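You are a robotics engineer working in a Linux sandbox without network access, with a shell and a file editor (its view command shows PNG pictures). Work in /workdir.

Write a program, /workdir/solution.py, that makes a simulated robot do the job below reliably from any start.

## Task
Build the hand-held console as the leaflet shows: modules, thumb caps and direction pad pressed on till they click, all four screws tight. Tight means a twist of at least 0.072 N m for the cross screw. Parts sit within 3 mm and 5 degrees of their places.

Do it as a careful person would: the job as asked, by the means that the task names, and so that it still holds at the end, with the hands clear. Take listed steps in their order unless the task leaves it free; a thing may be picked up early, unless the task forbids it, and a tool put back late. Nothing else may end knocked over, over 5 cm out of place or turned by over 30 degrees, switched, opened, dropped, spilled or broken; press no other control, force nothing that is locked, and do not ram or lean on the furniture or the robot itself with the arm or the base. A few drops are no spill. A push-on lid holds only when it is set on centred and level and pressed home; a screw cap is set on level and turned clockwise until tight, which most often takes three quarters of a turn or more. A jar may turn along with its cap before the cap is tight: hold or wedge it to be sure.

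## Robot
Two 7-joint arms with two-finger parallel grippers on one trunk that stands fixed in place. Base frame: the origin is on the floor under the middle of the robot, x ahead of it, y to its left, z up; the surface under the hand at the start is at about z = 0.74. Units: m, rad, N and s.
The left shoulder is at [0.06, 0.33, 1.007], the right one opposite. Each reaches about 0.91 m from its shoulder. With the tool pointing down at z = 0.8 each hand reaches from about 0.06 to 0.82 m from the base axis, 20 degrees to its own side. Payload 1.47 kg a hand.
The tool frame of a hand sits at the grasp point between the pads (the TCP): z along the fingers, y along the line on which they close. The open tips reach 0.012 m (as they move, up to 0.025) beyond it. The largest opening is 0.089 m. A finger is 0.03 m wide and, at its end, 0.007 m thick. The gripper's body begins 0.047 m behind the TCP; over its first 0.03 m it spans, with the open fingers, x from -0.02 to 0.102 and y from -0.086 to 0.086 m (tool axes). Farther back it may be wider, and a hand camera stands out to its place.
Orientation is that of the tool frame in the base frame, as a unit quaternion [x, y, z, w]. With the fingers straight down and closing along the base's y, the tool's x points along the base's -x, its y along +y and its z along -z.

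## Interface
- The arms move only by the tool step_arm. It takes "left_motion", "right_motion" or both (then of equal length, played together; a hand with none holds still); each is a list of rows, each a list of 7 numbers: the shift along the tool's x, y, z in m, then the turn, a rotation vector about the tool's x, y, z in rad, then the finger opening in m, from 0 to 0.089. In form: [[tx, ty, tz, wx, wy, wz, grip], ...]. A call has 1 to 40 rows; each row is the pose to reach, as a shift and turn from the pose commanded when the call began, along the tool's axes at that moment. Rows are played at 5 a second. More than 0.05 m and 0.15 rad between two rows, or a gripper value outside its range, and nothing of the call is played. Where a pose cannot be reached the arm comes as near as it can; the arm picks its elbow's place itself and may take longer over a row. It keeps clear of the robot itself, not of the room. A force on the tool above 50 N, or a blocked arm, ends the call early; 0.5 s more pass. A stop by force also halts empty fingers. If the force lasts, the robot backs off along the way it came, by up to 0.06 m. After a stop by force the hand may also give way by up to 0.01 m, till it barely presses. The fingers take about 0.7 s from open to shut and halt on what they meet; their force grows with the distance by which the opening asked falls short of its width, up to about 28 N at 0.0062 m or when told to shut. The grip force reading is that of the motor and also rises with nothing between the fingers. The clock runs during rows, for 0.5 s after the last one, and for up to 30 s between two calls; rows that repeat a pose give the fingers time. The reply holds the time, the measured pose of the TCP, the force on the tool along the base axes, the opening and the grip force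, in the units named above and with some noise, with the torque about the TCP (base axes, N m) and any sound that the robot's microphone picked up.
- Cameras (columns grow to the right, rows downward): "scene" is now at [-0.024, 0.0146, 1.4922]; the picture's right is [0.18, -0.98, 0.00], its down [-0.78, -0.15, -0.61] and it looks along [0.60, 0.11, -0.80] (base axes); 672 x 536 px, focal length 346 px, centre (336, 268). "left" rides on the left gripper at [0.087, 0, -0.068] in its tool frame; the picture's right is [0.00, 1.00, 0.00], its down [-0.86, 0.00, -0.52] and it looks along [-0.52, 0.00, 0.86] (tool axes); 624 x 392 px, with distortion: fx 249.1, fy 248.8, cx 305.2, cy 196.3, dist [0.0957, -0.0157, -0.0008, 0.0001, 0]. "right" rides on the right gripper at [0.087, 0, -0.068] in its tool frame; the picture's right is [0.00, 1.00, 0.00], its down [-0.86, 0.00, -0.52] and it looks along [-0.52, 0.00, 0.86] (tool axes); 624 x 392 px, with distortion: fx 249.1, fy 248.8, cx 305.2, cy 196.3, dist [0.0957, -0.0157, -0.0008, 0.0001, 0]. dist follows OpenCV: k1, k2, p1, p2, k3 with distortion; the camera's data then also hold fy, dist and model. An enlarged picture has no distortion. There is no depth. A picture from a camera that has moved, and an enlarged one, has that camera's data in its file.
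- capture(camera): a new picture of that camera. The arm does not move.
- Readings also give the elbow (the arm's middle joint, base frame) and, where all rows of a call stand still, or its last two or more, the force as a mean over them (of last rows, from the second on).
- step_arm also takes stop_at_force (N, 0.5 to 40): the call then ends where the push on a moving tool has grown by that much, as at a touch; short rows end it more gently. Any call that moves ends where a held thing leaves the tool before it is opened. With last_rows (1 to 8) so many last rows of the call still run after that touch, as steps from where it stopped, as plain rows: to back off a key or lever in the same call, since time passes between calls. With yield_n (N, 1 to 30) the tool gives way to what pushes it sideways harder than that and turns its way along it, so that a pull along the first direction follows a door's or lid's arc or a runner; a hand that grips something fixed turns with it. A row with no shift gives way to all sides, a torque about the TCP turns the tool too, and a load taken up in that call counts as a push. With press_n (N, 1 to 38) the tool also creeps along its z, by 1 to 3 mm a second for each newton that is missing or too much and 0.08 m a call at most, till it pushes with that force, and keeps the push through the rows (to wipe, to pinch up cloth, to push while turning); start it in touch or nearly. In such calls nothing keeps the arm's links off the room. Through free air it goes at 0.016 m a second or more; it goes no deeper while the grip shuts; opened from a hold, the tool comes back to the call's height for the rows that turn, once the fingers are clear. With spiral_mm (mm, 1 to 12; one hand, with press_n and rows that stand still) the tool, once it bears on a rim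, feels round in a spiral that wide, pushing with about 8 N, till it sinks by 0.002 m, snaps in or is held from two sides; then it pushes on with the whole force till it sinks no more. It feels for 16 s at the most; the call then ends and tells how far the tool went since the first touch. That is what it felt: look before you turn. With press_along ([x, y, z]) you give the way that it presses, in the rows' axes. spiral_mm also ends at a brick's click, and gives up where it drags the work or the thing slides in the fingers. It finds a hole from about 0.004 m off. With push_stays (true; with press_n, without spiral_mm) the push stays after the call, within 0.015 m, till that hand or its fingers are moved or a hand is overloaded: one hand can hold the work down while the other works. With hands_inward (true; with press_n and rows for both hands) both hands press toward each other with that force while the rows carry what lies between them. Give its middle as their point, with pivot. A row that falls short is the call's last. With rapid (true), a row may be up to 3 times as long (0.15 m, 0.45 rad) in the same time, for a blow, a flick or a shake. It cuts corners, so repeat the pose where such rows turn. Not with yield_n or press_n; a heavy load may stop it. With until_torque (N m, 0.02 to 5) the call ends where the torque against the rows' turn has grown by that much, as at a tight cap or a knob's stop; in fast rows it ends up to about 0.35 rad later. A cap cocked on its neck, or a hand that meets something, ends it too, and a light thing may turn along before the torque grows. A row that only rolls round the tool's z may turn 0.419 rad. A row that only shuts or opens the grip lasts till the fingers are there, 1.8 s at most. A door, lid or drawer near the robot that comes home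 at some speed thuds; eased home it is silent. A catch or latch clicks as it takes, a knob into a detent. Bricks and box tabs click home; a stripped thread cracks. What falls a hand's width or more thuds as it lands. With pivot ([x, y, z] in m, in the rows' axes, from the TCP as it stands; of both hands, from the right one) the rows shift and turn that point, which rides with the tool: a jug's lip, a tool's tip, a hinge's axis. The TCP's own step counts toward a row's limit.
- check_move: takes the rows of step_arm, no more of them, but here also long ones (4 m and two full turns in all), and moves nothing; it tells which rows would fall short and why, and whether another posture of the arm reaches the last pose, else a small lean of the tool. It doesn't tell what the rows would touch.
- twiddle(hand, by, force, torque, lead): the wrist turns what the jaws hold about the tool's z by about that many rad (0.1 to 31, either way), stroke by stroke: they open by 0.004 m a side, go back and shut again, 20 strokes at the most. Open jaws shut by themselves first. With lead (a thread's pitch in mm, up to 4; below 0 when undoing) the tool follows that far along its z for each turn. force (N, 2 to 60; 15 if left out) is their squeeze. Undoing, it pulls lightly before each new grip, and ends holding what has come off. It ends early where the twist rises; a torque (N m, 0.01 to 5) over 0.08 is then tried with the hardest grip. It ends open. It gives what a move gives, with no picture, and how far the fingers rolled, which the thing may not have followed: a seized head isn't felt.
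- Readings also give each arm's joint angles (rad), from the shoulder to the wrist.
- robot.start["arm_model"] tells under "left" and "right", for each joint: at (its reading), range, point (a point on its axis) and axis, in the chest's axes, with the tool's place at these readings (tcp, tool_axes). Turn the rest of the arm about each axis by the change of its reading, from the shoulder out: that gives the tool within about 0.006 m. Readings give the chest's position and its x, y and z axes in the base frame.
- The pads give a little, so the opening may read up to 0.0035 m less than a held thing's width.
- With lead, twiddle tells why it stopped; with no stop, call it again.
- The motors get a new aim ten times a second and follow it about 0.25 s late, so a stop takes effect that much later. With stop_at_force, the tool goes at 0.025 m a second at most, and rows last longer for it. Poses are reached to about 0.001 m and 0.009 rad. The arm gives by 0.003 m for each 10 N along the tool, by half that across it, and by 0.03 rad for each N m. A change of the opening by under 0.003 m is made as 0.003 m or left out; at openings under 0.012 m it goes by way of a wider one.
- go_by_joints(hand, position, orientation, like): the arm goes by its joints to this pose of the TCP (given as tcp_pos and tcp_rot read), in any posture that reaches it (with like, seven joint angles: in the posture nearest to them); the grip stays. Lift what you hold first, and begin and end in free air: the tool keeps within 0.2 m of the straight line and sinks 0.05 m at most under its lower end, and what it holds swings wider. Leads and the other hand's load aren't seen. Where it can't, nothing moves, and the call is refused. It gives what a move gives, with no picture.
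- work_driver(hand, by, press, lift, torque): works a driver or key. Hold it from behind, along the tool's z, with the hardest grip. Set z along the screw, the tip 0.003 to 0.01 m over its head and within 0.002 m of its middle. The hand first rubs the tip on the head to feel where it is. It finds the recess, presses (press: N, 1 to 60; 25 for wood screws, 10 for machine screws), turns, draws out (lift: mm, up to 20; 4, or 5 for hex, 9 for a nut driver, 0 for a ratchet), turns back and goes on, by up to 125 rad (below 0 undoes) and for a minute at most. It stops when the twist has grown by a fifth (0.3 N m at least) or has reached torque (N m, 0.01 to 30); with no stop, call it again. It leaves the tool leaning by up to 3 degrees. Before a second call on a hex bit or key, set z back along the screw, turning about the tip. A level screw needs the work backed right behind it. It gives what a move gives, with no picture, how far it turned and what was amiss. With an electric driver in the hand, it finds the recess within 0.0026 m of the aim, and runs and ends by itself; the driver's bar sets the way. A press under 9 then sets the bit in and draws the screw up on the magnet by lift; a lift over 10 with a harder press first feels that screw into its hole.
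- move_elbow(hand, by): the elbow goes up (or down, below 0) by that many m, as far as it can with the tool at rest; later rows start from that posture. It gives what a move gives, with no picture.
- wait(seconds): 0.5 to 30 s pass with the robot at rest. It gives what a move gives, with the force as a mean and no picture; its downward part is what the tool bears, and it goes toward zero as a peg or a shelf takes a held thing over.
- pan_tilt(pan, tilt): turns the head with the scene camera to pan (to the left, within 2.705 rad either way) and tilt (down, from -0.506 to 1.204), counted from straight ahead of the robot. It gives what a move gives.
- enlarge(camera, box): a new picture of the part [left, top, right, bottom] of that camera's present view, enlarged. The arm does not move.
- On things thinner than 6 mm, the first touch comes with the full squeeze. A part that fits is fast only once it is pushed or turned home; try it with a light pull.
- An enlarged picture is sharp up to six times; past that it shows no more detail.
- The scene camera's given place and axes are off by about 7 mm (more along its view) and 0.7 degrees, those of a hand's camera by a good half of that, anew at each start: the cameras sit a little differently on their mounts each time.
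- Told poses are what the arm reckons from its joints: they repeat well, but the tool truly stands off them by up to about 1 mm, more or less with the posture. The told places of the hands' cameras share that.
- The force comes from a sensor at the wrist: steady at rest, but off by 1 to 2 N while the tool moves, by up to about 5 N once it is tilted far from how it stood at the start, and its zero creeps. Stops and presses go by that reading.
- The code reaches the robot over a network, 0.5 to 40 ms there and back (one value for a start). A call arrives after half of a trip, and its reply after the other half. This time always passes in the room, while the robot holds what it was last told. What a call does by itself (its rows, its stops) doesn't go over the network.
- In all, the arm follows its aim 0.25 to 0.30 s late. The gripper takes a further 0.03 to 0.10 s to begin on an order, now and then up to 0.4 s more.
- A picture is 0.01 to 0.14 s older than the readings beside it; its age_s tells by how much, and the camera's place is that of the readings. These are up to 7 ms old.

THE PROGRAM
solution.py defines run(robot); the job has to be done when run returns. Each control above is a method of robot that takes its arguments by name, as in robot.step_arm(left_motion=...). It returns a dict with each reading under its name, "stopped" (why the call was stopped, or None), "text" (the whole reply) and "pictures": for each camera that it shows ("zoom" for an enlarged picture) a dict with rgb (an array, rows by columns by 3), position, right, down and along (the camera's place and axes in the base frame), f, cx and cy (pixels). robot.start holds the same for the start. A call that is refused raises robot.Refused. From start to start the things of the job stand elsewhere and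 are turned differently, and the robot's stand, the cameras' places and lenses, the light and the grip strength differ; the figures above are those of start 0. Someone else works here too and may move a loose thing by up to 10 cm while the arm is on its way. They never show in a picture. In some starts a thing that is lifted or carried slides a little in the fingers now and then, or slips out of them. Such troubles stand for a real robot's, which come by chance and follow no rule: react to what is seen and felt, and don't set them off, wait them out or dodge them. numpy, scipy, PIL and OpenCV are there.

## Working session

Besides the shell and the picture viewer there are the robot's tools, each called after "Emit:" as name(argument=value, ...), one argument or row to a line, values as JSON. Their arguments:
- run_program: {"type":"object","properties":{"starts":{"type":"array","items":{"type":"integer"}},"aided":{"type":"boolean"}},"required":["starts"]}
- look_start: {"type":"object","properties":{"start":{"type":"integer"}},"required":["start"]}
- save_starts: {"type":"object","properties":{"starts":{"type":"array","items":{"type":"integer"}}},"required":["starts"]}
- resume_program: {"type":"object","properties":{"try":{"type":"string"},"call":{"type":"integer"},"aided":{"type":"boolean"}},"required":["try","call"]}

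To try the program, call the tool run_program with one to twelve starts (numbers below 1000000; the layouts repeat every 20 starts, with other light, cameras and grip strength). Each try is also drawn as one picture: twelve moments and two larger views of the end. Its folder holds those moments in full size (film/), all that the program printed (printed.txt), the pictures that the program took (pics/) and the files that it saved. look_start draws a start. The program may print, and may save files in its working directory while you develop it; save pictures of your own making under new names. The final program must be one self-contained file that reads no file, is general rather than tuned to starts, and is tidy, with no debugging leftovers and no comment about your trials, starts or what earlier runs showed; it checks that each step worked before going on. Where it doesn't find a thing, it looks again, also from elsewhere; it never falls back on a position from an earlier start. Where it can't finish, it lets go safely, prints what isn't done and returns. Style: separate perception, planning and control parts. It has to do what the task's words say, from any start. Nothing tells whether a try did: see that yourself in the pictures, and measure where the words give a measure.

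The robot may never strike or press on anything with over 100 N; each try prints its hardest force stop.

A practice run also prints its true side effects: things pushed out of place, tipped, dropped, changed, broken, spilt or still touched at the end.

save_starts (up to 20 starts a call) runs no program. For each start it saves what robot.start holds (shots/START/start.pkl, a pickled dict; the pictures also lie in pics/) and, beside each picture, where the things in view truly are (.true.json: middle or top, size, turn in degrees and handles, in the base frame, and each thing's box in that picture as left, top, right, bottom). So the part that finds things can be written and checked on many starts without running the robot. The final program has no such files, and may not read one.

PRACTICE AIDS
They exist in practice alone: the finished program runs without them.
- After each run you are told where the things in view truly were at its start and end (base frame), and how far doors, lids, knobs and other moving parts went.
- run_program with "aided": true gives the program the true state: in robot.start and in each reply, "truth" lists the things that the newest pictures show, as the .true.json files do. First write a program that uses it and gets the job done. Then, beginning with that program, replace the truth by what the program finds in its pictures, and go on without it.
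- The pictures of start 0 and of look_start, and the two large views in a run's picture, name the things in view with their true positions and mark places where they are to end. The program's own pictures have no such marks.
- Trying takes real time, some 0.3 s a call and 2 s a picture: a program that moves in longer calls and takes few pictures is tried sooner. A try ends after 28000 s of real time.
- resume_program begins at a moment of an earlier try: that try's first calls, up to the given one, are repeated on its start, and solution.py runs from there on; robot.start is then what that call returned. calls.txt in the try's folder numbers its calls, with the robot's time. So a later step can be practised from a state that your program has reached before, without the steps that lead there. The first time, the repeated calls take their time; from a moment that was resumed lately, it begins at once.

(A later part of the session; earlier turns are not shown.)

```bash
cd /workdir; sed -n 1,430p src/g_job.py
```

```text
# ======================================================================== the job: looking

class Lookout:
    """Moves the cameras to where they are needed, and keeps what they have shown."""

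    def __init__(self, robot, hands, room, console, planner):
        self.robot, self.hands, self.room, self.console, self.planner = robot, hands, room, console, planner
        self.head = Camera(robot, "scene", robot.start["pictures"]["scene"])
        self.survey, self.once_free = None, 0.0
        self.taken, self.refuted, self.landmarks, self.last_seen = [], [], [], {}

    def use(self, hand):
        for other in self.hands:
            if other is not hand:
                other.park()
        return hand

    def glance(self, pan=0.1):
        """The bench as the head camera shows it now."""
        self.robot.pan_tilt(pan=pan, tilt=0.88)
        mount = head_mount(self.landmarks)
        camera = View(self.robot.capture(camera="scene")["pictures"]["scene"], mount).camera
        area = np.array([(x, y, BENCH) for x in (0.2, 0.94) for y in (-0.5, 0.7)])
        return Survey([View(picture, mount) for picture in self.head.pictures(camera, area, 0.7 * MM, 8)], BENCH)

    def note_taken(self, shape, pose):
        self.taken.append((shape, pose))
        self.once_free = np.maximum(self.once_free, self.survey.room(without=self.taken))

    def look_over_bench(self, pan=0.1):
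        for hand in self.hands:
            hand.park()
        self.survey, self.taken = self.glance(pan), []
        self.room.survey, foot = self.survey, self.survey.leaflet()
        if foot is not None:
            self.room.foot, self.room.half_width = shift(-0.004 if len(self.landmarks) > 3 else -0.009) @ foot, 0.225

    def open_bench(self):
        """The cells of the survey that show the bench within reach, and neither the leaflet nor the robot's shoulders."""
        survey = self.survey
        points = survey.plan.points
        allowed = (points[..., 0] < 0.9) & (points[..., 1] < 0.6) & (points[..., 1] > -0.47)
        allowed &= ~survey.covered_by(LEAFLET, shift(0.02) @ self.room.foot, 0.012)
        for hand in self.hands:
            sight = np.cross(hand.arm.shoulder - survey.plan.eye, unit(points - survey.plan.eye))
            allowed &= np.linalg.norm(sight, axis=2) > SHOULDER_RADIUS
        return allowed & survey.plan.valid & (points[..., 0] > survey.front_edge())

    def candidates(self, shape):
        survey, allowed = self.survey, self.open_bench()
        if self.console.pose is not None and shape is not BACK:
            allowed &= ~survey.covered_by(BACK, self.console.pose, 0)
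        for place in [place for kind, place in self.taken if kind is shape]:
            allowed &= ~survey.covered_by(shape, place, 8 * MM)
        rated = [(rating * 0.4 ** sum(kind is shape and apart(pose, place) < 0.015 for kind, place in self.refuted), pose)
                 for rating, pose in survey.candidates(shape, allowed)]
        return [pose for _, pose in sorted(rated, key=lambda entry: -entry[0])]

    def as_surveyed(self, shape, pose):
        """Where the head camera shows a part that a hand's camera has found at this pose."""
        return track(shape, flat(*pose[:2, 3], BENCH, yaw_of(pose)), self.survey.views, 0.03).pose

    def hover_over(self, point, distance):
        """Brings a hand's camera over the point. Returns the hand, or None where none gets there."""
        way = self.planner.viewpoint(point, distance, self.hands)
        if np.isinf(way.cost):
            return None
        hand = self.use(way.hand)
        hand.rise()
        if hand.load is None:
            hand.opening = WIDE_OPEN
        hand.travel(way.goal)
        if hand.load is None and hand.width < WIDE_OPEN - 0.005:
            hand.set_fingers(WIDE_OPEN)
        return hand

    def inspect(self, shape, guess, doubt):
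        """Looks closely for the part, lying as it was laid out, near a guessed pose. Returns None where it is not there."""
        guess = flat(*guess[:2, 3], BENCH, yaw_of(guess))
        hand = self.hover_over(guess[:3, 3], max(0.19, 1.9 * (shape.radius + doubt)))
        if hand is None:
            return None
        step = float(np.clip(shape.radius / 60, 0.35 * MM, 1.5 * MM))
        wide = hand.photograph(square_round(guess, shape.radius + doubt), step / 2, 2)
        rests = shape.rests if hand.calibrated else np.linspace(-0.008, 0.008, 4)
        rated = recognise(shape, wide, guess[:2, 3] - doubt, guess[:2, 3] + doubt, hand.bench + rests, step)
        poses = [result.pose for rating, result in rated if rating > 0.3 and not self.console.beneath(result.pose)]
        if not poses:
            return None
        rating, result = best_turn(shape, poses[0], hand.photograph(bounds(shape, poses[0], 0.004), most=3), wide, step)
        return Found(shape, result.pose, Clutter(wide, shape, result.pose, hand.bench)) if convincing(shape, rating) else None

    def look_round(self, shape, point, doubt):
        """Looks from three sides for a part that may lie any way up near the point. Returns rated fits and pictures."""
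        area = square_round(shift(*point), shape.radius + doubt + 0.004)
        hand = self.hover_over(point, max(0.19, 1.9 * (shape.radius + doubt)))
        if hand is None:
            return [], []
        tool, looks = hand.pose, [hand.photograph(area, most=2)]
        for side in (-1, 1):
            asides = [shift(x, side * y) for x, y in ((-0.03, 0.055), (0.03, 0.055), (0, 0.03), (side * 0.04, 0), (0, 0))]
            hand.travel(self.planner.first_within_reach(hand, [tool @ aside for aside in asides]))
            looks.append(hand.photograph(area, most=2))
        layers = [(hand.bench, 0.045)]
        if shape is SCREW and doubt > 0.02:
            layers = [(hand.bench, 2 * MM)] + [(hand.bench + PLATE - 5 * MM, 6 * MM)] * self.console.beneath(shift(*point), doubt)
        return recognise_tumbled(shape, looks, point[:2] - doubt, point[:2] + doubt, layers, self.console.admits,
                                 self.console.blockers()), looks[0]

    def inspect_tumbled(self, shape, point, wide):
        """Looks closely at a point where the `wide` pictures seem to show the part."""
        body = SCREW if shape is LYING_SCREW else shape
        rated, views = self.look_round(body, point, 0.4 * body.radius)
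        if not (rated and convincing(shape, rated[0][0])):
            return self.inspect_rolled(shape, shift(*point), 0.008)
        pose = rated[0][1].pose
        if isinstance(shape, Lying):
            pose = spun(pose @ body.own, -UP) @ inverse(shape.own)
        if tilt_of(pose) < (0.2 if shape is LYING_SCREW else TILTED):
            pose = levelled(pose)
        return Found(shape, pose, None if self.console.beneath(pose) else Clutter(wide + views, shape, pose, BENCH))

    def inspect_rolled(self, shape, place, doubt):
        """A screw or screwdriver that falls on the bench mostly comes to lie as before, and is best recognised so."""
        return self.inspect(shape, place, doubt) if isinstance(shape, Lying) and not self.console.beneath(place, -doubt) else None

    def inspect_fallen(self, shape, place, doubt):
        """Looks closely for a part that has fallen about there. Returns None where it is not there."""
        found = self.inspect_rolled(shape, place, doubt)
        if found is not None:
            return found
        body = SCREW if shape is LYING_SCREW else shape
        point = np.r_[place[:2, 3], BENCH + (0.025 if self.console.beneath(place, 0.02) else 0.008)]
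        rated, wide = self.look_round(body, point, doubt)
        points = []
        for point in [apply(result.pose, body.middle) for rating, result in rated if rating > 0.33]:
            if len(points) < 2 and all(np.linalg.norm(point - other) > body.radius for other in points):
                points.append(point)
        return next(filter(None, (self.inspect_tumbled(shape, point, wide) for point in points)), None)

    def sight_shell(self, shell, guess):
        """Looks closely for the console by the shell on its top. Tells whether it is about there."""
        hand = self.hover_over(guess[:3, 3], 0.26)
        if hand is None:
            return False
        views = hand.photograph_beyond(bounds(shell, guess, 0.025), 0.3 * MM)
        result = track(shell, guess, views, 0.025, self.console.blockers(but=shell))
        if result.quality > 0.5:
            self.console.correct(shell, result.pose)
        return result.quality > 0.5

    def find_console(self):
        """Looks for the console at its last place, and else from afar round that. A fallen part may hide it."""
        shell = self.console.top_shell()
        before = levelled(self.console.pose_of(shell))
        if not self.sight_shell(shell, before):
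            self.look_over_bench()
            guesses = search(shell, self.survey.views, before[:2, 3] - 0.13, before[:2, 3] + 0.13, before[2, 3], 2.5 * MM,
                             yaw_of(before) + np.arange(-1.5, 1.5, 0.02), 2)
            any(self.sight_shell(shell, guess) for _, guess in guesses)

    def places_behind_console(self):
        """Places along the strip of bench that the console hides from the head camera."""
        if not self.console.fitted:
            return []
        rim = [(x, y, 0) for x in (-0.13, -0.065, 0, 0.065, 0.13) for y in (-0.08, 0.08)]
        rim += [(x, y, 0) for x in (-0.145, 0.145) for y in (-0.03, 0.03)]
        sight = unit((self.console.pose[:3, 3] - self.survey.plan.eye) * [1, 1, 0])
        return [shift(*point) for point in apply(self.console.pose, rim)
                if self.console.beneath(shift(*point - 0.05 * sight), 0.012)]

    def find_behind_console(self, shape):
        return next(filter(None, (self.inspect(shape, place, 0.04) for place in self.places_behind_console())), None)

    def find_fallen(self, shape):
        """Looks for a part that may lie any way up: at what is new on the bench, in the console and behind it."""
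        room, unseen = self.once_free * self.open_bench(), self.places_behind_console()
        if self.console.fitted:
            for shell in (BACK, self.console.top_shell()):
                room *= ~self.survey.covered_by(shell, self.console.pose_of(shell), 3 * MM)
            unseen = [self.console.pose @ shift(x) for x in (0, -0.078, 0.078)] + unseen
        if shape in self.last_seen:
            unseen.sort(key=lambda place: apart(place, self.last_seen[shape]))
        places = [(place, 0.018) for place in self.survey.newcomers(shape, room)[:5]] + [(place, 0.05) for place in unseen]
        return next(filter(None, (self.inspect_fallen(shape, *place) for place in places)), None)

    def find_on_bench(self, shape):
        """Looks over the bench, with the head turned several ways, until a close look confirms the part."""
        for pan in (-0.15, 0.35, 0.1):
            for guess in self.candidates(shape)[:3]:
                found = self.inspect(shape, guess, 0.045 if shape is BACK else 0.028)
                if found is not None:
                    view = self.survey.views[0]
                    if shape.radius > 0.012:
                        self.landmarks.append((view.told, apply(inverse(view.camera), guess[:3, 3]), found.pose[:3, 3]))
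                    return found
                self.refuted.append((shape, guess))
            self.look_over_bench(pan)
        return None

    def find(self, shape):
        """Finds a loose part, wherever it is and however it lies."""
        def at_last_place(look, doubt):
            return lambda _: None if place is None else look(shape, place, doubt)

        def afresh(_):
            if place is not None or (shape is LYING_SCREW and any(kind is not shape for kind, _ in self.taken)):
                self.look_over_bench()
        place = self.last_seen.get(shape)
        if place is None or self.console.leaves_be(shape, place):
            searches = [at_last_place(self.inspect, 0.03), afresh, self.find_on_bench, self.find_behind_console,
                        at_last_place(self.inspect_fallen, 0.045), self.find_fallen]
        else:
            searches = [at_last_place(self.inspect_fallen, 0.045), afresh, self.find_fallen, self.find_on_bench]
        found = next(filter(None, (look_for(shape) for look_for in searches)), None)
        if found is None:
            raise Setback(f"no {shape.name} is to be seen")
        self.last_seen.pop(shape, None)
        return found

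    def calibrate(self, hand, pose):
        """Finds how the hand's camera sits, by looking at the back shell from many sides. Returns the shell's pose."""
        self.use(hand).set_fingers(WIDE_OPEN)
        poses = self.planner.calibration_poses(hand, pose)
        if len(poses) < 3:
            raise Setback("the back shell cannot be seen from enough sides")
        sightings = []
        for tool in poses:
            try:
                hand.travel(tool)
            except Setback:
                continue
            views = hand.photograph(bounds(BACK, pose, 0.008), 0.2 * MM, 3)
            doubt = 0.014 if len(sightings) < 3 else 0.005
            result = track(BACK, pose, views, doubt, rises=np.arange(0.001 - doubt, doubt, 0.004))
            result = fit(BACK, result.pose, views, [0.005] * 3 + [0.02] * 3, np.array([1.5, 1, 0.6, 0.4]) * MM)
            if result.quality > 0.7:
                sightings.append((views[0].told, hand.mount, result))
                hand.mount, pose, misses = camera_mount(sightings)
        if len(sightings) < min(5, len(poses)) or np.median(misses) > 1.2 * MM:
            hand.mount = np.eye(4)
            raise Setback("the looks at the back shell do not agree")
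        hand.bench, hand.calibrated = pose[2, 3], True
        return pose

    def sight_loose(self, hand, shape, pose):
        """Measures a part that lies within a few millimetres of the pose. Returns its pose and the pictures."""
        views = hand.photograph(bounds(shape, pose, 0.008), most=2)
        blockers = self.console.blockers()
        if tilt_of(pose) > TILTED:
            result = settle_fit(shape, pose, views, min(0.003, shape.radius / 7), 0.06, blockers)
        else:
            result = track(shape, levelled(pose), views, 0.006, blockers)
        if result.quality < 0.5:
            raise Setback(f"the {shape.name} is no longer where it was")
        return result.pose, views

    def sight_again(self, hand, shape, pose, earlier):
        """Sharpens a part's pose by a second look from another place."""
        views = hand.photograph(bounds(shape, pose, 0.003), most=2)
        blockers = self.console.blockers()
        pose = settle_fit(shape, pose, earlier + views, 1 * MM, 0.02, blockers).pose
        if settle_fit(shape, pose, views, 0.6 * MM, blockers=blockers).quality < 0.4:
            raise Setback(f"the {shape.name} is no longer where it was")
        return pose

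    def sight_load(self, hand, sure=True):
        """Measures how the part sits between the fingers. Unless it has to be `sure`, a poor look is let pass."""
        load = hand.load
        views = hand.photograph(bounds(load.shape, hand.pose @ load.hold, 0.005), most=3)
        result = held_fit(load.shape, load.hold, hand.pose, views)
        if result.quality >= 0.45:
            load.hold = inverse(hand.pose) @ result.pose
        elif sure:
            raise Setback(f"the {load.shape.name} does not sit in the fingers as it should")

    def sight_offered(self, hand, giver, driver, from_behind):
        """Measures where the screwdriver is that the other hand holds out at about this pose."""
        views = hand.photograph(bounds(LYING_DRIVER, driver @ inverse(LYING_DRIVER.own), 0.005), most=3)
        for view in views:
            view.covers.append((gripper_solids(giver.width), giver.pose))
        if from_behind:
            result = blade_fit(driver, views, 6 * MM, swinging=False)
        else:
            result = fit(DRIVER, driver, views, [0.003] * 3 + [0.005, 0.005, 1e-4], np.geomspace(5 * MM, 0.6 * MM, 6))
        if result.quality < 0.45:
            raise Setback("the screwdriver is not where the other hand holds it out")
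        return result.pose

    def photograph_seat(self, hand, step):
        seat = self.console.pose @ step.seat
        reach = max(0.05, step.shape.radius + 0.015)
        points = bounds(step.guide, self.console.pose_of(step.guide), 0.003)
        return hand.photograph_beyond(seat[:3, 3] + np.clip(points - seat[:3, 3], -reach, reach))

    def sight_console(self, guide, views, doubt):
        """Corrects the console's pose by one of its parts."""
        before, blockers = self.console.pose_of(guide), self.console.blockers(but=guide)
        if doubt > 1.5 * MM:
            first = track(guide, levelled(before), views, doubt, blockers)
            result = max(first, settle_fit(guide, first.pose, views, 2.5 * MM, blockers=blockers), key=lambda r: r.quality)
        else:
            result = settle_fit(guide, before, views, doubt, 0.004, blockers)
        if result.quality < 0.45:
            raise Setback("the console is no longer where it was")
        self.console.correct(guide, result.pose)

    def sight_seated(self, hand, step, enough=0.5):
        """Looks from two places whether the part is in its seat. Returns its pose, or else None."""
        console, body = self.console, step.shape.body
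        tool, views = hand.pose, []
        hand.opening = WIDE_OPEN
        for backs in ((0,), (0.07, 0.04, 0.02, -0.03)):
            hand.travel(self.planner.first_within_reach(hand, [shift(z=0.015) @ tool @ shift(-back) for back in backs]))
            views += hand.photograph(bounds(body, console.pose @ step.seat, 0.03), most=2)
        if body is not FRONT:
            blockers = console.blockers(but=step.guide) + [(body.solids, console.pose @ step.seat)]
            guide = track(step.guide, levelled(console.pose_of(step.guide)), views, 0.008, blockers)
            if guide.quality < 0.45:
                return None
            console.correct(step.guide, guide.pose)
        result = seated_fit(body, console.pose @ step.seat, views, console.blockers(), step.slack)
        miss = untwist(inverse(console.pose @ step.seat) @ result.pose)
        print("seated", body.name, miss * 1e3, round(result.quality, 2))
        level = miss[2] < step.slack + 1 * MM and np.linalg.norm(miss[3:5]) < (0.2 if body is SCREW else 0.04 if step.snug else 0.07)
        return result.pose if result.quality > enough and level and np.linalg.norm(miss[:2]) < 2.8 * MM else None

    def recheck_seat(self, step):
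        """Looks whether a part that was last seen near its seat has ended in it. Returns the hand that looked, and the pose."""
        seat, place = self.console.pose @ step.seat, self.last_seen.get(step.shape)
        if place is None or apart(place, seat) > 0.04:
            return None, None
        hand = self.hover_over(seat[:3, 3], max(0.17, 1.7 * step.shape.radius))
        return hand, None if hand is None else self.sight_seated(hand, step)

    def check_fitted(self, step):
        """Makes sure that a fitted part is still in its seat, even if another one has fallen on it."""
        hand = self.hover_over((self.console.pose @ step.seat)[:3, 3], 1.7 * step.shape.radius)
        if hand is not None and self.sight_seated(hand, step, 0.35) is None:
            raise Undone(step)

    def sight_blade(self, hand, doubt=6 * MM):
        """Measures how the screwdriver that is held from behind sits in the hand."""
        own = hand.load.hold @ LYING_DRIVER.own
        views = hand.photograph(square_round(hand.pose @ own @ shift(z=DRIVER_TIP), 0.025), 0.1 * MM)
        fits = (blade_fit(hand.pose @ own, views, reach, swinging=True) for reach in (doubt, 16 * MM))
        result = next((result for result in fits if result.quality >= 0.5), None)
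        if result is None:
            raise Setback("the screwdriver does not sit in the fingers as it should")
        hand.load.hold = inverse(hand.pose) @ result.pose @ inverse(LYING_DRIVER.own)


# ======================================================================== the job: handling

class Handler:
    """Takes things up, lays them down and passes the screwdriver from hand to hand."""

    def __init__(self, planner, lookout):
        self.planner, self.lookout = planner, lookout

    def pick(self, shape, way):
        """Takes the part, after a last look from the side of the fingers and from just above it."""
        hand, grip, lookout = way.hand, way.grip, self.lookout
        lookout.last_seen[shape] = way.start
        lookout.use(hand).rise()
        hand.opening = grip.opening
        reach = apply(way.start @ grip.tool, finger_points(grip.opening))[:, 2].min()
        lift = shift(z=max(0.0, apply(way.start, shape.walls)[:, 2].max() - reach) + 0.012)
        hand.travel(self.planner.first_within_reach(
            hand, [lift @ way.start @ grip.tool @ shift(-back, 0, -0.02) for back in (0.05, 0.025, 0)]))
        if abs(hand.width - grip.opening) > 3 * MM:
            hand.set_fingers(grip.opening)
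        pose, views = lookout.sight_loose(hand, shape, way.start)
        hand.travel(lift @ pose @ grip.tool)
        pose = lookout.sight_again(hand, shape, pose, views)
        grasp = pose @ grip.tool
        self.planner.failed_grasps.append(grasp)
        hand.settle(grasp @ shift(z=-lift[2, 3] / abs(grasp[2, 2])), tolerance=0.4 * MM)
        touches = not hand.glide(shift(z=1.5 * MM * grip.bearing) @ grasp, 1.5 * MM, stop_at_force=3.5)
        if hand.pose[2, 3] - grasp[2, 3] > grip.leeway and touches:
            raise Setback(f"the fingers met something beside the {shape.name}")
        if shape is LYING_SCREW and not isinstance(grip, OddGrip) and (touches or hand.feel_down(4 * MM)):
            pose, touches = shift(z=hand.lowest_point() - pose[2, 3]) @ pose, True
        if grip.bearing:
            hand.feel_down(3.5 * MM, 1.5, 0.4 * MM)
            pose = shift(z=hand.lowest_point() - grip.tips - pose[2, 3]) @ pose
        elif touches:
            hand.lift(1 * MM)
        else:
            hand.settle(grasp, tolerance=0.7 * MM)
        hand.close_on(grip.width)
        if not -grip.shortfall < hand.width - grip.width < 2.5 * MM:
            raise Setback(f"the fingers did not close on the {shape.name}")
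        hold, width = inverse(hand.pose) @ pose, hand.width
        hold[1, 3] = inverse(grip.tool)[1, 3]
        if not hand.lift(0.006, 2 * MM, stop_at_force=8):
            raise Setback(f"the {shape.name} does not come away")
        self.planner.failed_grasps.pop()
        hand.load = Load(shape, hold, width, grip, pose)
        lookout.note_taken(shape, pose)
        hand.check_load()
        hand.rise()

    def put_down(self, hand, pose):
        """Sets the held part on the bench."""
        load = hand.load
        pose = flat(*pose[:2, 3], hand.bench, yaw_of(pose)) @ load.grip.rest
        self.lookout.use(hand).travel(hand.raised(pose @ inverse(load.hold)))
        self.lookout.sight_load(hand, sure=False)
        hand.travel(shift(z=0.02) @ pose @ inverse(load.hold))
        hand.feel_down(0.028, pace=1 * MM)
        self.lookout.last_seen[load.shape] = hand.pose @ load.hold
        hand.let_go(load.grip.opening)
        hand.withdraw()

    def relay(self, shape, way):
        self.pick(shape, way)
        self.put_down(way.hand, way.goal)

    def lay_aside(self, hand):
        """Lays the held part where the bench was bare before and still is, as far as the arm lets that be seen."""
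        survey = self.lookout.glance()
        survey.bare &= self.lookout.survey.bare
        self.put_down(hand, self.planner.aside(hand, survey))

    def pass_over(self, giver, taker, driver, tool, width):
        """Passes the screwdriver, which the giver holds at the pose `driver`, to a hand that takes it at `tool`."""
        taker.opening = width + 0.028
        taker.travel(driver @ tool @ shift(z=-0.1))
```

```bash
cd /workdir; sed -n 431,860p src/g_job.py
```

```text
        taker.set_fingers(taker.opening)
        try:
            for back in (0.1, 0.06):
                taker.glide(driver @ tool @ shift(z=-back), 0.01)
                driver = self.lookout.sight_offered(taker, giver, driver, from_behind=tool is FROM_BEHIND)
            if not taker.glide(driver @ tool, 0.005, stop_at_force=4):
                raise Setback("the hand met something as it reached for the screwdriver")
            taker.set_fingers(0)
            if abs(taker.width - width) > 4 * MM:
                raise Setback("the fingers did not close on the screwdriver")
        except Setback:
            taker.let_go(width + 0.028)
            taker.back_off(0.09, 0.01)
            raise
        hold = inverse(taker.pose) @ driver @ inverse(LYING_DRIVER.own)
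        load = Load(LYING_DRIVER, hold, taker.width, giver.load.grip, giver.load.source)
        giver.let_go(giver.width + 0.025)
        giver.back_off(0.08, 0.01)
        taker.load = load
        giver.park()


class Fitter:
    """Brings parts to their seats in the console."""

    NUDGES = [(0, 0), (0, 0), (0.9, 0), (-0.9, 0), (0, 0.7), (0, -0.7)]
    MOST_RELAYS = 4

    def __init__(self, console, planner, lookout, handler):
        self.console, self.planner, self.lookout, self.handler = console, planner, lookout, handler
        self.snaps_before, self.tried = {}, set()

    def snaps(self):
        return sum(hand.snaps for hand in self.planner.hands)

    def clicked(self, step):
        return bool(step.forces) and self.snaps() > self.snaps_before[step]

    def fetch(self, step):
        """Takes up the step's part so that it can be fitted, by way of a place on the bench if need be."""
        for last in [False] * self.MOST_RELAYS + [True]:
            found = self.lookout.find(step.shape)
            way = self.planner.to_seat(step, found)
            if way.cost > 4 and not last:
                self.lookout.look_over_bench()
                relay = self.planner.to_relay(step, found, self.lookout.survey)
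                if relay.cost + 1 < way.cost:
                    self.handler.relay(step.shape, relay)
                    continue
            if np.isinf(way.cost):
                self.lookout.refuted.append((step.shape, found.pose))
                raise Setback(f"no hand can bring the {step.shape.name} to its place")
            self.handler.pick(step.shape, way)
            return way

    def offer(self, hand, step, seat):
        """Brings the held part close over its seat, measuring both on the way. Returns the tool's pose at the seat."""
        def target():
            return self.console.pose @ seat @ inverse(hand.load.hold)
        lookout = self.lookout
        asides = {FRONT: [(0, 0.1), (0, -0.1), (0, 0.06), (0, -0.06)],
                  LYING_SCREW: [(-0.025, 0, -0.09), (-0.015, 0, -0.06), (0, 0, -0.03)]
                  }.get(step.shape, [(-0.06, 0), (-0.04, 0), (-0.02, 0)])
        hand.travel(self.planner.first_within_reach(
            hand, [shift(z=step.entry + 0.03) @ target() @ shift(*aside) for aside in asides + [(0, 0)]]))
        lookout.sight_load(hand)
        views = lookout.photograph_seat(hand, step)
        lookout.sight_console(step.guide, views, 0.006)
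        width, planned = hand.load.grip.width, self.console.pose @ seat @ hand.load.grip.tool
        if self.planner.cramp(target(), width) > max(1.8, self.planner.cramp(planned, width) + 1):
            raise Setback(f"the {step.shape.name} has slid in the fingers")
        hand.travel(shift(z=step.entry + (0.008 if step.shape is LYING_SCREW else 0.005)) @ target())
        lookout.sight_load(hand)
        lookout.sight_console(step.guide, views + lookout.photograph_seat(hand, step), 0.8 * MM)
        if step.shape is LYING_SCREW:
            self.gauge_screw(hand, step)
        return target()

    def gauge_screw(self, hand, step):
        """Touches the front shell with the held screw. That tells how far from the camera it is, which pictures do not."""
        inward = -unit(self.console.pose[:3, :2] @ step.seat[:2, 3])
        hand.glide(shift(*7 * MM * inward) @ hand.aim)
        hand.rest()
        if not hand.feel_down(0.013, 1.5, 0.5 * MM):
            raise Setback("the screw does not meet the front shell")
        hand.rest()
        tip = apply(hand.load.hold @ LYING_SCREW.own, (0, 0, SCREW_TIP))
        sight = tip - CAMERA[:3, 3]
        error = apply(inverse(self.console.pose) @ hand.pose, tip)[2] - PLATE
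        print("gauge", error * 1e3)
        hand.load.hold = shift(*-sight * error / (hand.pose[2, :3] @ sight)) @ hand.load.hold
        hand.lift(0.004)
        self.lookout.sight_load(hand)

    def lower(self, hand, step, target):
        """Lowers the held part until it rests, and pushes one that has to click. Tells whether it went in.

        The push shoves a snug part back against the finger tips, so its height is then told by theirs.
        """
        def short():
            return hand.pose[2, 3] - (self.console.pose @ step.seat @ hand.load.grip.tool if step.snug else target)[2, 3]
        free, is_screw = hand.rest(), step.shape is LYING_SCREW
        leading = apply(LYING_SCREW.own, [(0, 0, SCREW_TIP)]) if is_screw else corners_of(step.shape)[::2] * 0.7
        hand.settle(shift(z=step.entry + 0.0025) @ target, apply(hand.load.hold, leading))
        for attempt in range(3):
            before = short()
            if step.snug and attempt:
                hand.feel_in()
            else:
                hand.feel_down(before + (-0.003 if step.shape is FRONT else 0.0015), *((1.5, 0.4 * MM) if is_screw else ()))
                if step.snug:
                    hand.press(step.forces[:1])
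            hand.rest()
            print("short by", round(1e3 * short(), 2))
            if self.clicked(step):
                return True
            if short() < step.slack or (before - short() < 0.4 * MM and not step.snug):
                break
        if short() >= (step.entry - 1 * MM if step.snug else step.slack) and not hand.tug(free):
            return False
        return not step.forces or hand.press(step.forces) or not step.snug

    def press_home(self, hand, step, pose):
        """Presses on the part's top with the shut fingers. Tells whether that ends at the height it should."""
        yaw = yaw_of(pose) + wrap(yaw_of(hand.pose) - yaw_of(pose), np.pi) if step.snug else yaw_of(hand.pose)
        tool = flat(*apply(pose, step.crown), yaw) @ DOWN @ shift(z=-finger_reach(0))
        hand.set_fingers(0)
        hand.travel(shift(z=0.012) @ tool)
        hand.feel_down(0.02, pace=1 * MM)
        hand.press((10, 18) if self.clicked(step) else (10, 18, 26, 34))
        miss = hand.lowest_point() - apply(self.console.pose @ step.seat, step.crown)[2]
        print("crown", miss * 1e3)
        hand.withdraw()
        return abs(miss) < 2 * MM

    def bring(self, step):
        """Fetches the part and leaves it in its seat. Returns the hand and the part's pose."""
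        way = self.fetch(step)
        hand, seat = way.hand, inverse(self.console.pose) @ way.goal
        self.snaps_before[step] = self.snaps()
        self.tried.add(step)
        across = (seat @ way.grip.tool)[:3, 1]
        nudges = [shift(*(x * np.cross(UP, across) + y * across) * MM) for x, y in self.NUDGES]
        if not any(self.lower(hand, step, self.offer(hand, step, nudge @ seat)) for nudge in nudges):
            hand.arm.barred.append(hand.pose)
            raise Setback(f"the {step.shape.name} does not go into its place")
        pose = self.lookout.last_seen[step.shape] = hand.pose @ hand.load.hold
        hand.let_go(way.grip.width + RELEASE)
        hand.withdraw()
        return hand, pose

    def install(self, step):
        """Fits the step's part. One that an earlier try has left in its seat stays there, unless it would not click.

        A part that caught on the board in an earlier try may have drawn that out of the console.
        """
        if step in self.tried and step.guide is BOARD:
            self.lookout.check_fitted(BOARD_STEP)
        hand, pose = self.lookout.recheck_seat(step) if step in self.snaps_before else (None, None)
        fast = hand is not None and self.clicked(step)
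        if pose is None:
            hand, pose = (hand, self.console.pose @ step.seat) if fast else self.bring(step)
        if step.forces and not self.clicked(step):
            self.press_home(hand, step, pose)
            if not self.clicked(step):
                del self.snaps_before[step]
                raise Setback(f"the {step.shape.name} does not click home")
        sits = self.lookout.sight_seated(hand, step) is not None
        if not sits and not (step.forces and self.press_home(hand, step, self.console.pose @ step.seat)):
            if fast:
                del self.snaps_before[step]
            raise Setback(f"the {step.shape.name} does not sit in its place")
        self.console.fitted.append((step.shape.body, step.seat))
        self.lookout.last_seen.pop(step.shape)


class Fastener:
    """Works with the screwdriver. One hand takes it by the neck, the other takes it over from behind and drives."""

    def __init__(self, hands, console, planner, lookout, handler):
        self.hands, self.console, self.planner, self.lookout, self.handler = hands, console, planner, lookout, handler
        self.home = self.beside = self.driving = None
        self.begun = set()

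    def holder(self):
        return next((hand for hand in self.hands if hand.load is not None and hand.load.shape is LYING_DRIVER), None)

    def pick_up(self, hands, home):
        """Takes the screwdriver from the bench with one of the hands, so that it can be laid at its `home`."""
        planner, grips = self.planner, LOOSE_GRIPS[LYING_DRIVER]
        for last in (False, False, True):
            found = self.lookout.find(LYING_DRIVER)
            self.home = found.pose if self.home is None else self.home
            way = planner.choose(found, [(0, self.home if home else levelled(found.pose))], BY_THE_NECK, planner.bench_cost, hands)
            if way.cost < 9 or last:
                break
            self.lookout.look_over_bench()
            relay = planner.choose(found, planner.bench_goals(LYING_DRIVER, found.pose, self.lookout.survey), grips,
                                   planner.bench_cost)
            if not relay.cost + 3 < way.cost:
                break
            self.handler.relay(LYING_DRIVER, relay)
        if np.isinf(way.cost):
            raise Setback("no hand reaches the screwdriver")
        self.handler.pick(LYING_DRIVER, way)
        way.hand.set_fingers(0)

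    def take_from_behind(self):
        """Returns the hand that drives, with the screwdriver in it."""
        if self.holder() is None:
            self.driving = self.planner.driving_hand()
            self.pick_up([hand for hand in self.hands if hand is not self.driving], home=False)
        giver = self.holder()
        if giver is not self.driving:
            self.lookout.use(giver)
            self.lookout.sight_load(giver)
            self.beside = inverse(spun(giver.load.hold @ LYING_DRIVER.own, UP))
            giver.travel(self.planner.meeting(giver, self.driving, self.beside) @ self.beside)
            self.lookout.sight_load(giver)
            driver = spun(giver.pose @ giver.load.hold @ LYING_DRIVER.own, giver.pose[:3, 2])
            self.handler.pass_over(giver, self.driving, driver, FROM_BEHIND, HANDLE_WIDTH)
        return self.lookout.use(self.driving)

    def hover(self, hand, step, x, y, height):
        """Brings the tip over a point of the console, measuring both on the way."""
        def target(rise):
            point = apply(self.console.pose, (x, y, height + rise))
            way = self.planner.upright(hand, point, tip_of(hand.load))
            if np.isinf(way.cost):
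                raise Setback("the screwdriver does not reach the screw")
            return way.goal
        for rise, doubt, play in ((0.014, 0.008, 6 * MM), (0.002, 0.003, 0)):
            hand.travel(target(rise))
            self.lookout.sight_console(FRONT, self.lookout.photograph_seat(hand, step), doubt)
            self.lookout.sight_blade(hand, play)
        hand.settle(target(0), [tip_of(hand.load)], 0.5 * MM)

    def feel_plate(self, hand, step):
        """Touches the front shell beside the screw. Returns the height of the tip at the touch."""
        self.hover(hand, step, step.seat[0, 3] * 0.87, step.seat[1, 3], PLATE + 0.018)
        hand.rest()
        if not hand.feel_down(0.03, 2):
            raise Setback("the screwdriver's tip does not meet the front shell")
        touch = apply(hand.pose, tip_of(hand.load))
        error = apply(inverse(self.console.pose), touch)[2] - PLATE
        hand.load.hold = shift(z=error) @ hand.load.hold
        hand.lift(0.017)
        return touch[2] - error

    def tighten(self, step):
        """Drives a screw until it bears the proof torque. The tip in a seated screw is level with the shell's face.

        Where it seems not to be, the screwdriver may have slid in the fingers, so its length is felt anew.
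        """
        def height(tool):
            return apply(tool, tip_of(hand.load))[2] - plate
        hand = self.take_from_behind()
        plate = self.feel_plate(hand, step)
        self.hover(hand, step, *step.seat[:2, 3], PLATE + 0.014)
        hand.rest()
        on_head = hand.feel_down(height(hand.pose) + 1.5 * MM, 2)
        print("head at", round(height(hand.pose) * 1e3, 1))
        beside = height(hand.pose) < 2.5 * MM and step not in self.begun
        hand.lift(0.006)
        if not on_head:
            raise Undone(step)
        if beside:
            raise Setback("the screwdriver's tip misses the screw")
        self.begun.add(step)
        tight, driven = hand.drive(tip_of(hand.load), plate), hand.pose
        print("driven", tight, round(height(driven) * 1e3, 1), tip_of(hand.load) * 1e3)
        hand.roll(tip_of(hand.load), -0.1, back=3 * MM)
        hand.lift(0.025)
        if tight and height(driven) > 2.6 * MM:
            plate = self.feel_plate(hand, step)
            print("driven anew", round(height(driven) * 1e3, 1), tip_of(hand.load) * 1e3)
        if not (tight and height(driven) <= 2.6 * MM):
            raise Setback("the screw is not driven home")

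    def held_from_behind(self):
        return self.holder() is not None and self.holder() is self.driving and self.beside is not None

    def take_by_the_neck(self):
        """Passes the screwdriver back from the hand that drives to the other one."""
        giver, taker = self.driving, next(hand for hand in self.hands if hand is not self.driving)
        self.lookout.use(giver).travel(self.planner.meeting(taker, giver, self.beside) @ FROM_BEHIND)
        self.lookout.sight_blade(giver)
        driver = spun(giver.pose @ giver.load.hold @ LYING_DRIVER.own, giver.pose[:3, 0])
        self.handler.pass_over(giver, taker, driver, self.beside, giver.load.grip.width)
        own = taker.load.hold @ LYING_DRIVER.own
        wanted = inverse(taker.load.grip.tool) @ LYING_DRIVER.own
        taker.load.hold = spun(own, wanted[:3, 0]) @ inverse(LYING_DRIVER.own)

    def put_back(self):
        """Lays the screwdriver where it was found, by way of a place on the bench if the holding hand cannot."""
        if self.held_from_behind():
            self.take_by_the_neck()
        self.beside, hand = None, self.holder()
        if hand is not None and np.isinf(self.planner.tool_cost(hand, self.home @ inverse(hand.load.hold), hand.load.grip)):
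            self.handler.lay_aside(hand)
        if self.holder() is None:
            self.pick_up(self.hands, home=True)
        self.handler.put_down(self.holder(), self.home)
        found = self.lookout.find(LYING_DRIVER)
        if apart(found.pose, self.home) > 0.025 or abs(wrap(yaw_of(found.pose) - yaw_of(self.home))) > 0.3:
            raise Setback("the screwdriver does not lie in its place")


# ======================================================================== the job: the order of work

class Workshop:
    """Builds the console step by step, and takes stock and tries again after a setback."""

    TRIES = 12

    def __init__(self, robot):
        self.robot = robot
        room = Room()
        self.hands = [Hand(robot, side, room) for side in ("left", "right")]
        self.console = Console()
        self.planner = Planner(self.hands, room, self.console)
        self.lookout = Lookout(robot, self.hands, room, self.console, self.planner)
        self.handler = Handler(self.planner, self.lookout)
        self.fitter = Fitter(self.console, self.planner, self.lookout, self.handler)
        self.fastener = Fastener(self.hands, self.console, self.planner, self.lookout, self.handler)

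    def set_up(self):
        """Learns how the cameras sit, and lays the back shell where both hands can work on it."""
        lookout, (left, right) = self.lookout, self.hands
        self.console.pose, self.console.fitted = None, []
        if lookout.survey is None:
            lookout.look_over_bench()
        found = lookout.find(BACK)
        if not left.calibrated:
            found.pose = lookout.calibrate(left, found.pose)
        seen_at = lookout.as_surveyed(BACK, found.pose)
        spot = work_spot(lookout.survey, seen_at, [hand.arm.shoulder for hand in self.hands])
        if not np.allclose(spot, levelled(seen_at)):
            spot = flat(*(spot[:3, 3] + found.pose[:3, 3] - seen_at[:3, 3]),
                        yaw_of(found.pose) + wrap(yaw_of(spot) - yaw_of(seen_at)))
            way = self.planner.choose(found, [(0, spot)], LOOSE_GRIPS[BACK], self.planner.bench_cost, [left])
            if np.isfinite(way.cost):
                self.handler.relay(BACK, way)
                found = lookout.find(BACK)
        self.console.pose = lookout.calibrate(right, found.pose)
        self.console.fitted = [(BACK, np.eye(4))]
        lookout.look_over_bench()

    def fitting(self, steps):
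        return [(f"fit the {step.shape.name}", self.fitter.install, [step]) for step in steps]

    def driver_back(self):
        return "put the screwdriver back", self.fastener.put_back, []

    def tasks(self):
        """What is to be done, in the leaflet's order: each a name, an action and its arguments."""
        return ([("lay out the back shell", self.set_up, [])] + self.fitting(INNER_STEPS + SCREW_STEPS)
                + [("tighten a screw", self.fastener.tighten, [step]) for step in SCREW_STEPS]
                + [self.driver_back()] + self.fitting(OUTER_STEPS))

    def clear_hands(self):
        """Opens fingers that hold nothing to be kept, and lifts both hands."""
        for hand in self.hands:
            if not hand.parked:
                if hand.load is None:
                    hand.set_fingers(max(hand.opening, hand.width + 8 * MM))
                    hand.withdraw()
                hand.rise()

    def take_stock(self):
        """Lays a held part aside, and makes sure where the console stands."""
        self.clear_hands()
        for hand in self.hands:
            if hand.load is not None and hand.load.shape is not LYING_DRIVER:
                self.handler.lay_aside(hand)
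        if self.console.pose is not None:
            self.lookout.find_console()

    def persist(self, action, arguments):
        """Tells whether the action succeeded within a few tries."""
        for hand in self.hands:
            hand.arm.barred.clear()
        for attempt in range(self.TRIES):
            try:
                if attempt:
                    self.take_stock()
                action(*arguments)
                return True
            except (Setback, self.robot.Refused) as trouble:
                print(f"setback: {trouble}")
                if isinstance(trouble, Slip):
                    self.lookout.last_seen[trouble.shape] = trouble.pose
        return False

    def work_through(self, tasks):
        """Does the tasks in turn, fitting anew a part that has left its seat. Returns those that are not done."""
        for _ in range(self.TRIES):
            try:
                while tasks and self.persist(*tasks[0][1:]):
                    tasks = tasks[1:]
                break
            except Undone as undone:
                print(f"setback: {undone}")
                self.console.remove(undone.step)
                self.lookout.last_seen[undone.step.shape] = self.console.pose @ undone.step.seat
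                tasks = [self.driver_back()] * (self.fastener.holder() is not None) + self.fitting([undone.step]) + tasks
        return tasks

    def stand_down(self):
        """Lays down whatever is still held and takes the hands clear."""
        if self.fastener.holder() is not None:
            self.persist(self.fastener.put_back, [])
        for hand in self.hands:
            if hand.load is not None and not self.fastener.held_from_behind():
                self.persist(self.handler.lay_aside, [hand])
        self.persist(self.clear_hands, [])
        for hand in self.hands:
            self.persist(hand.park, [])


def run(robot):
    shop = Workshop(robot)
    left_over = shop.work_through(shop.tasks())
    shop.stand_down()
    print("Not done: " + "; ".join(name for name, _, _ in left_over) if left_over else "The console is built.")
```

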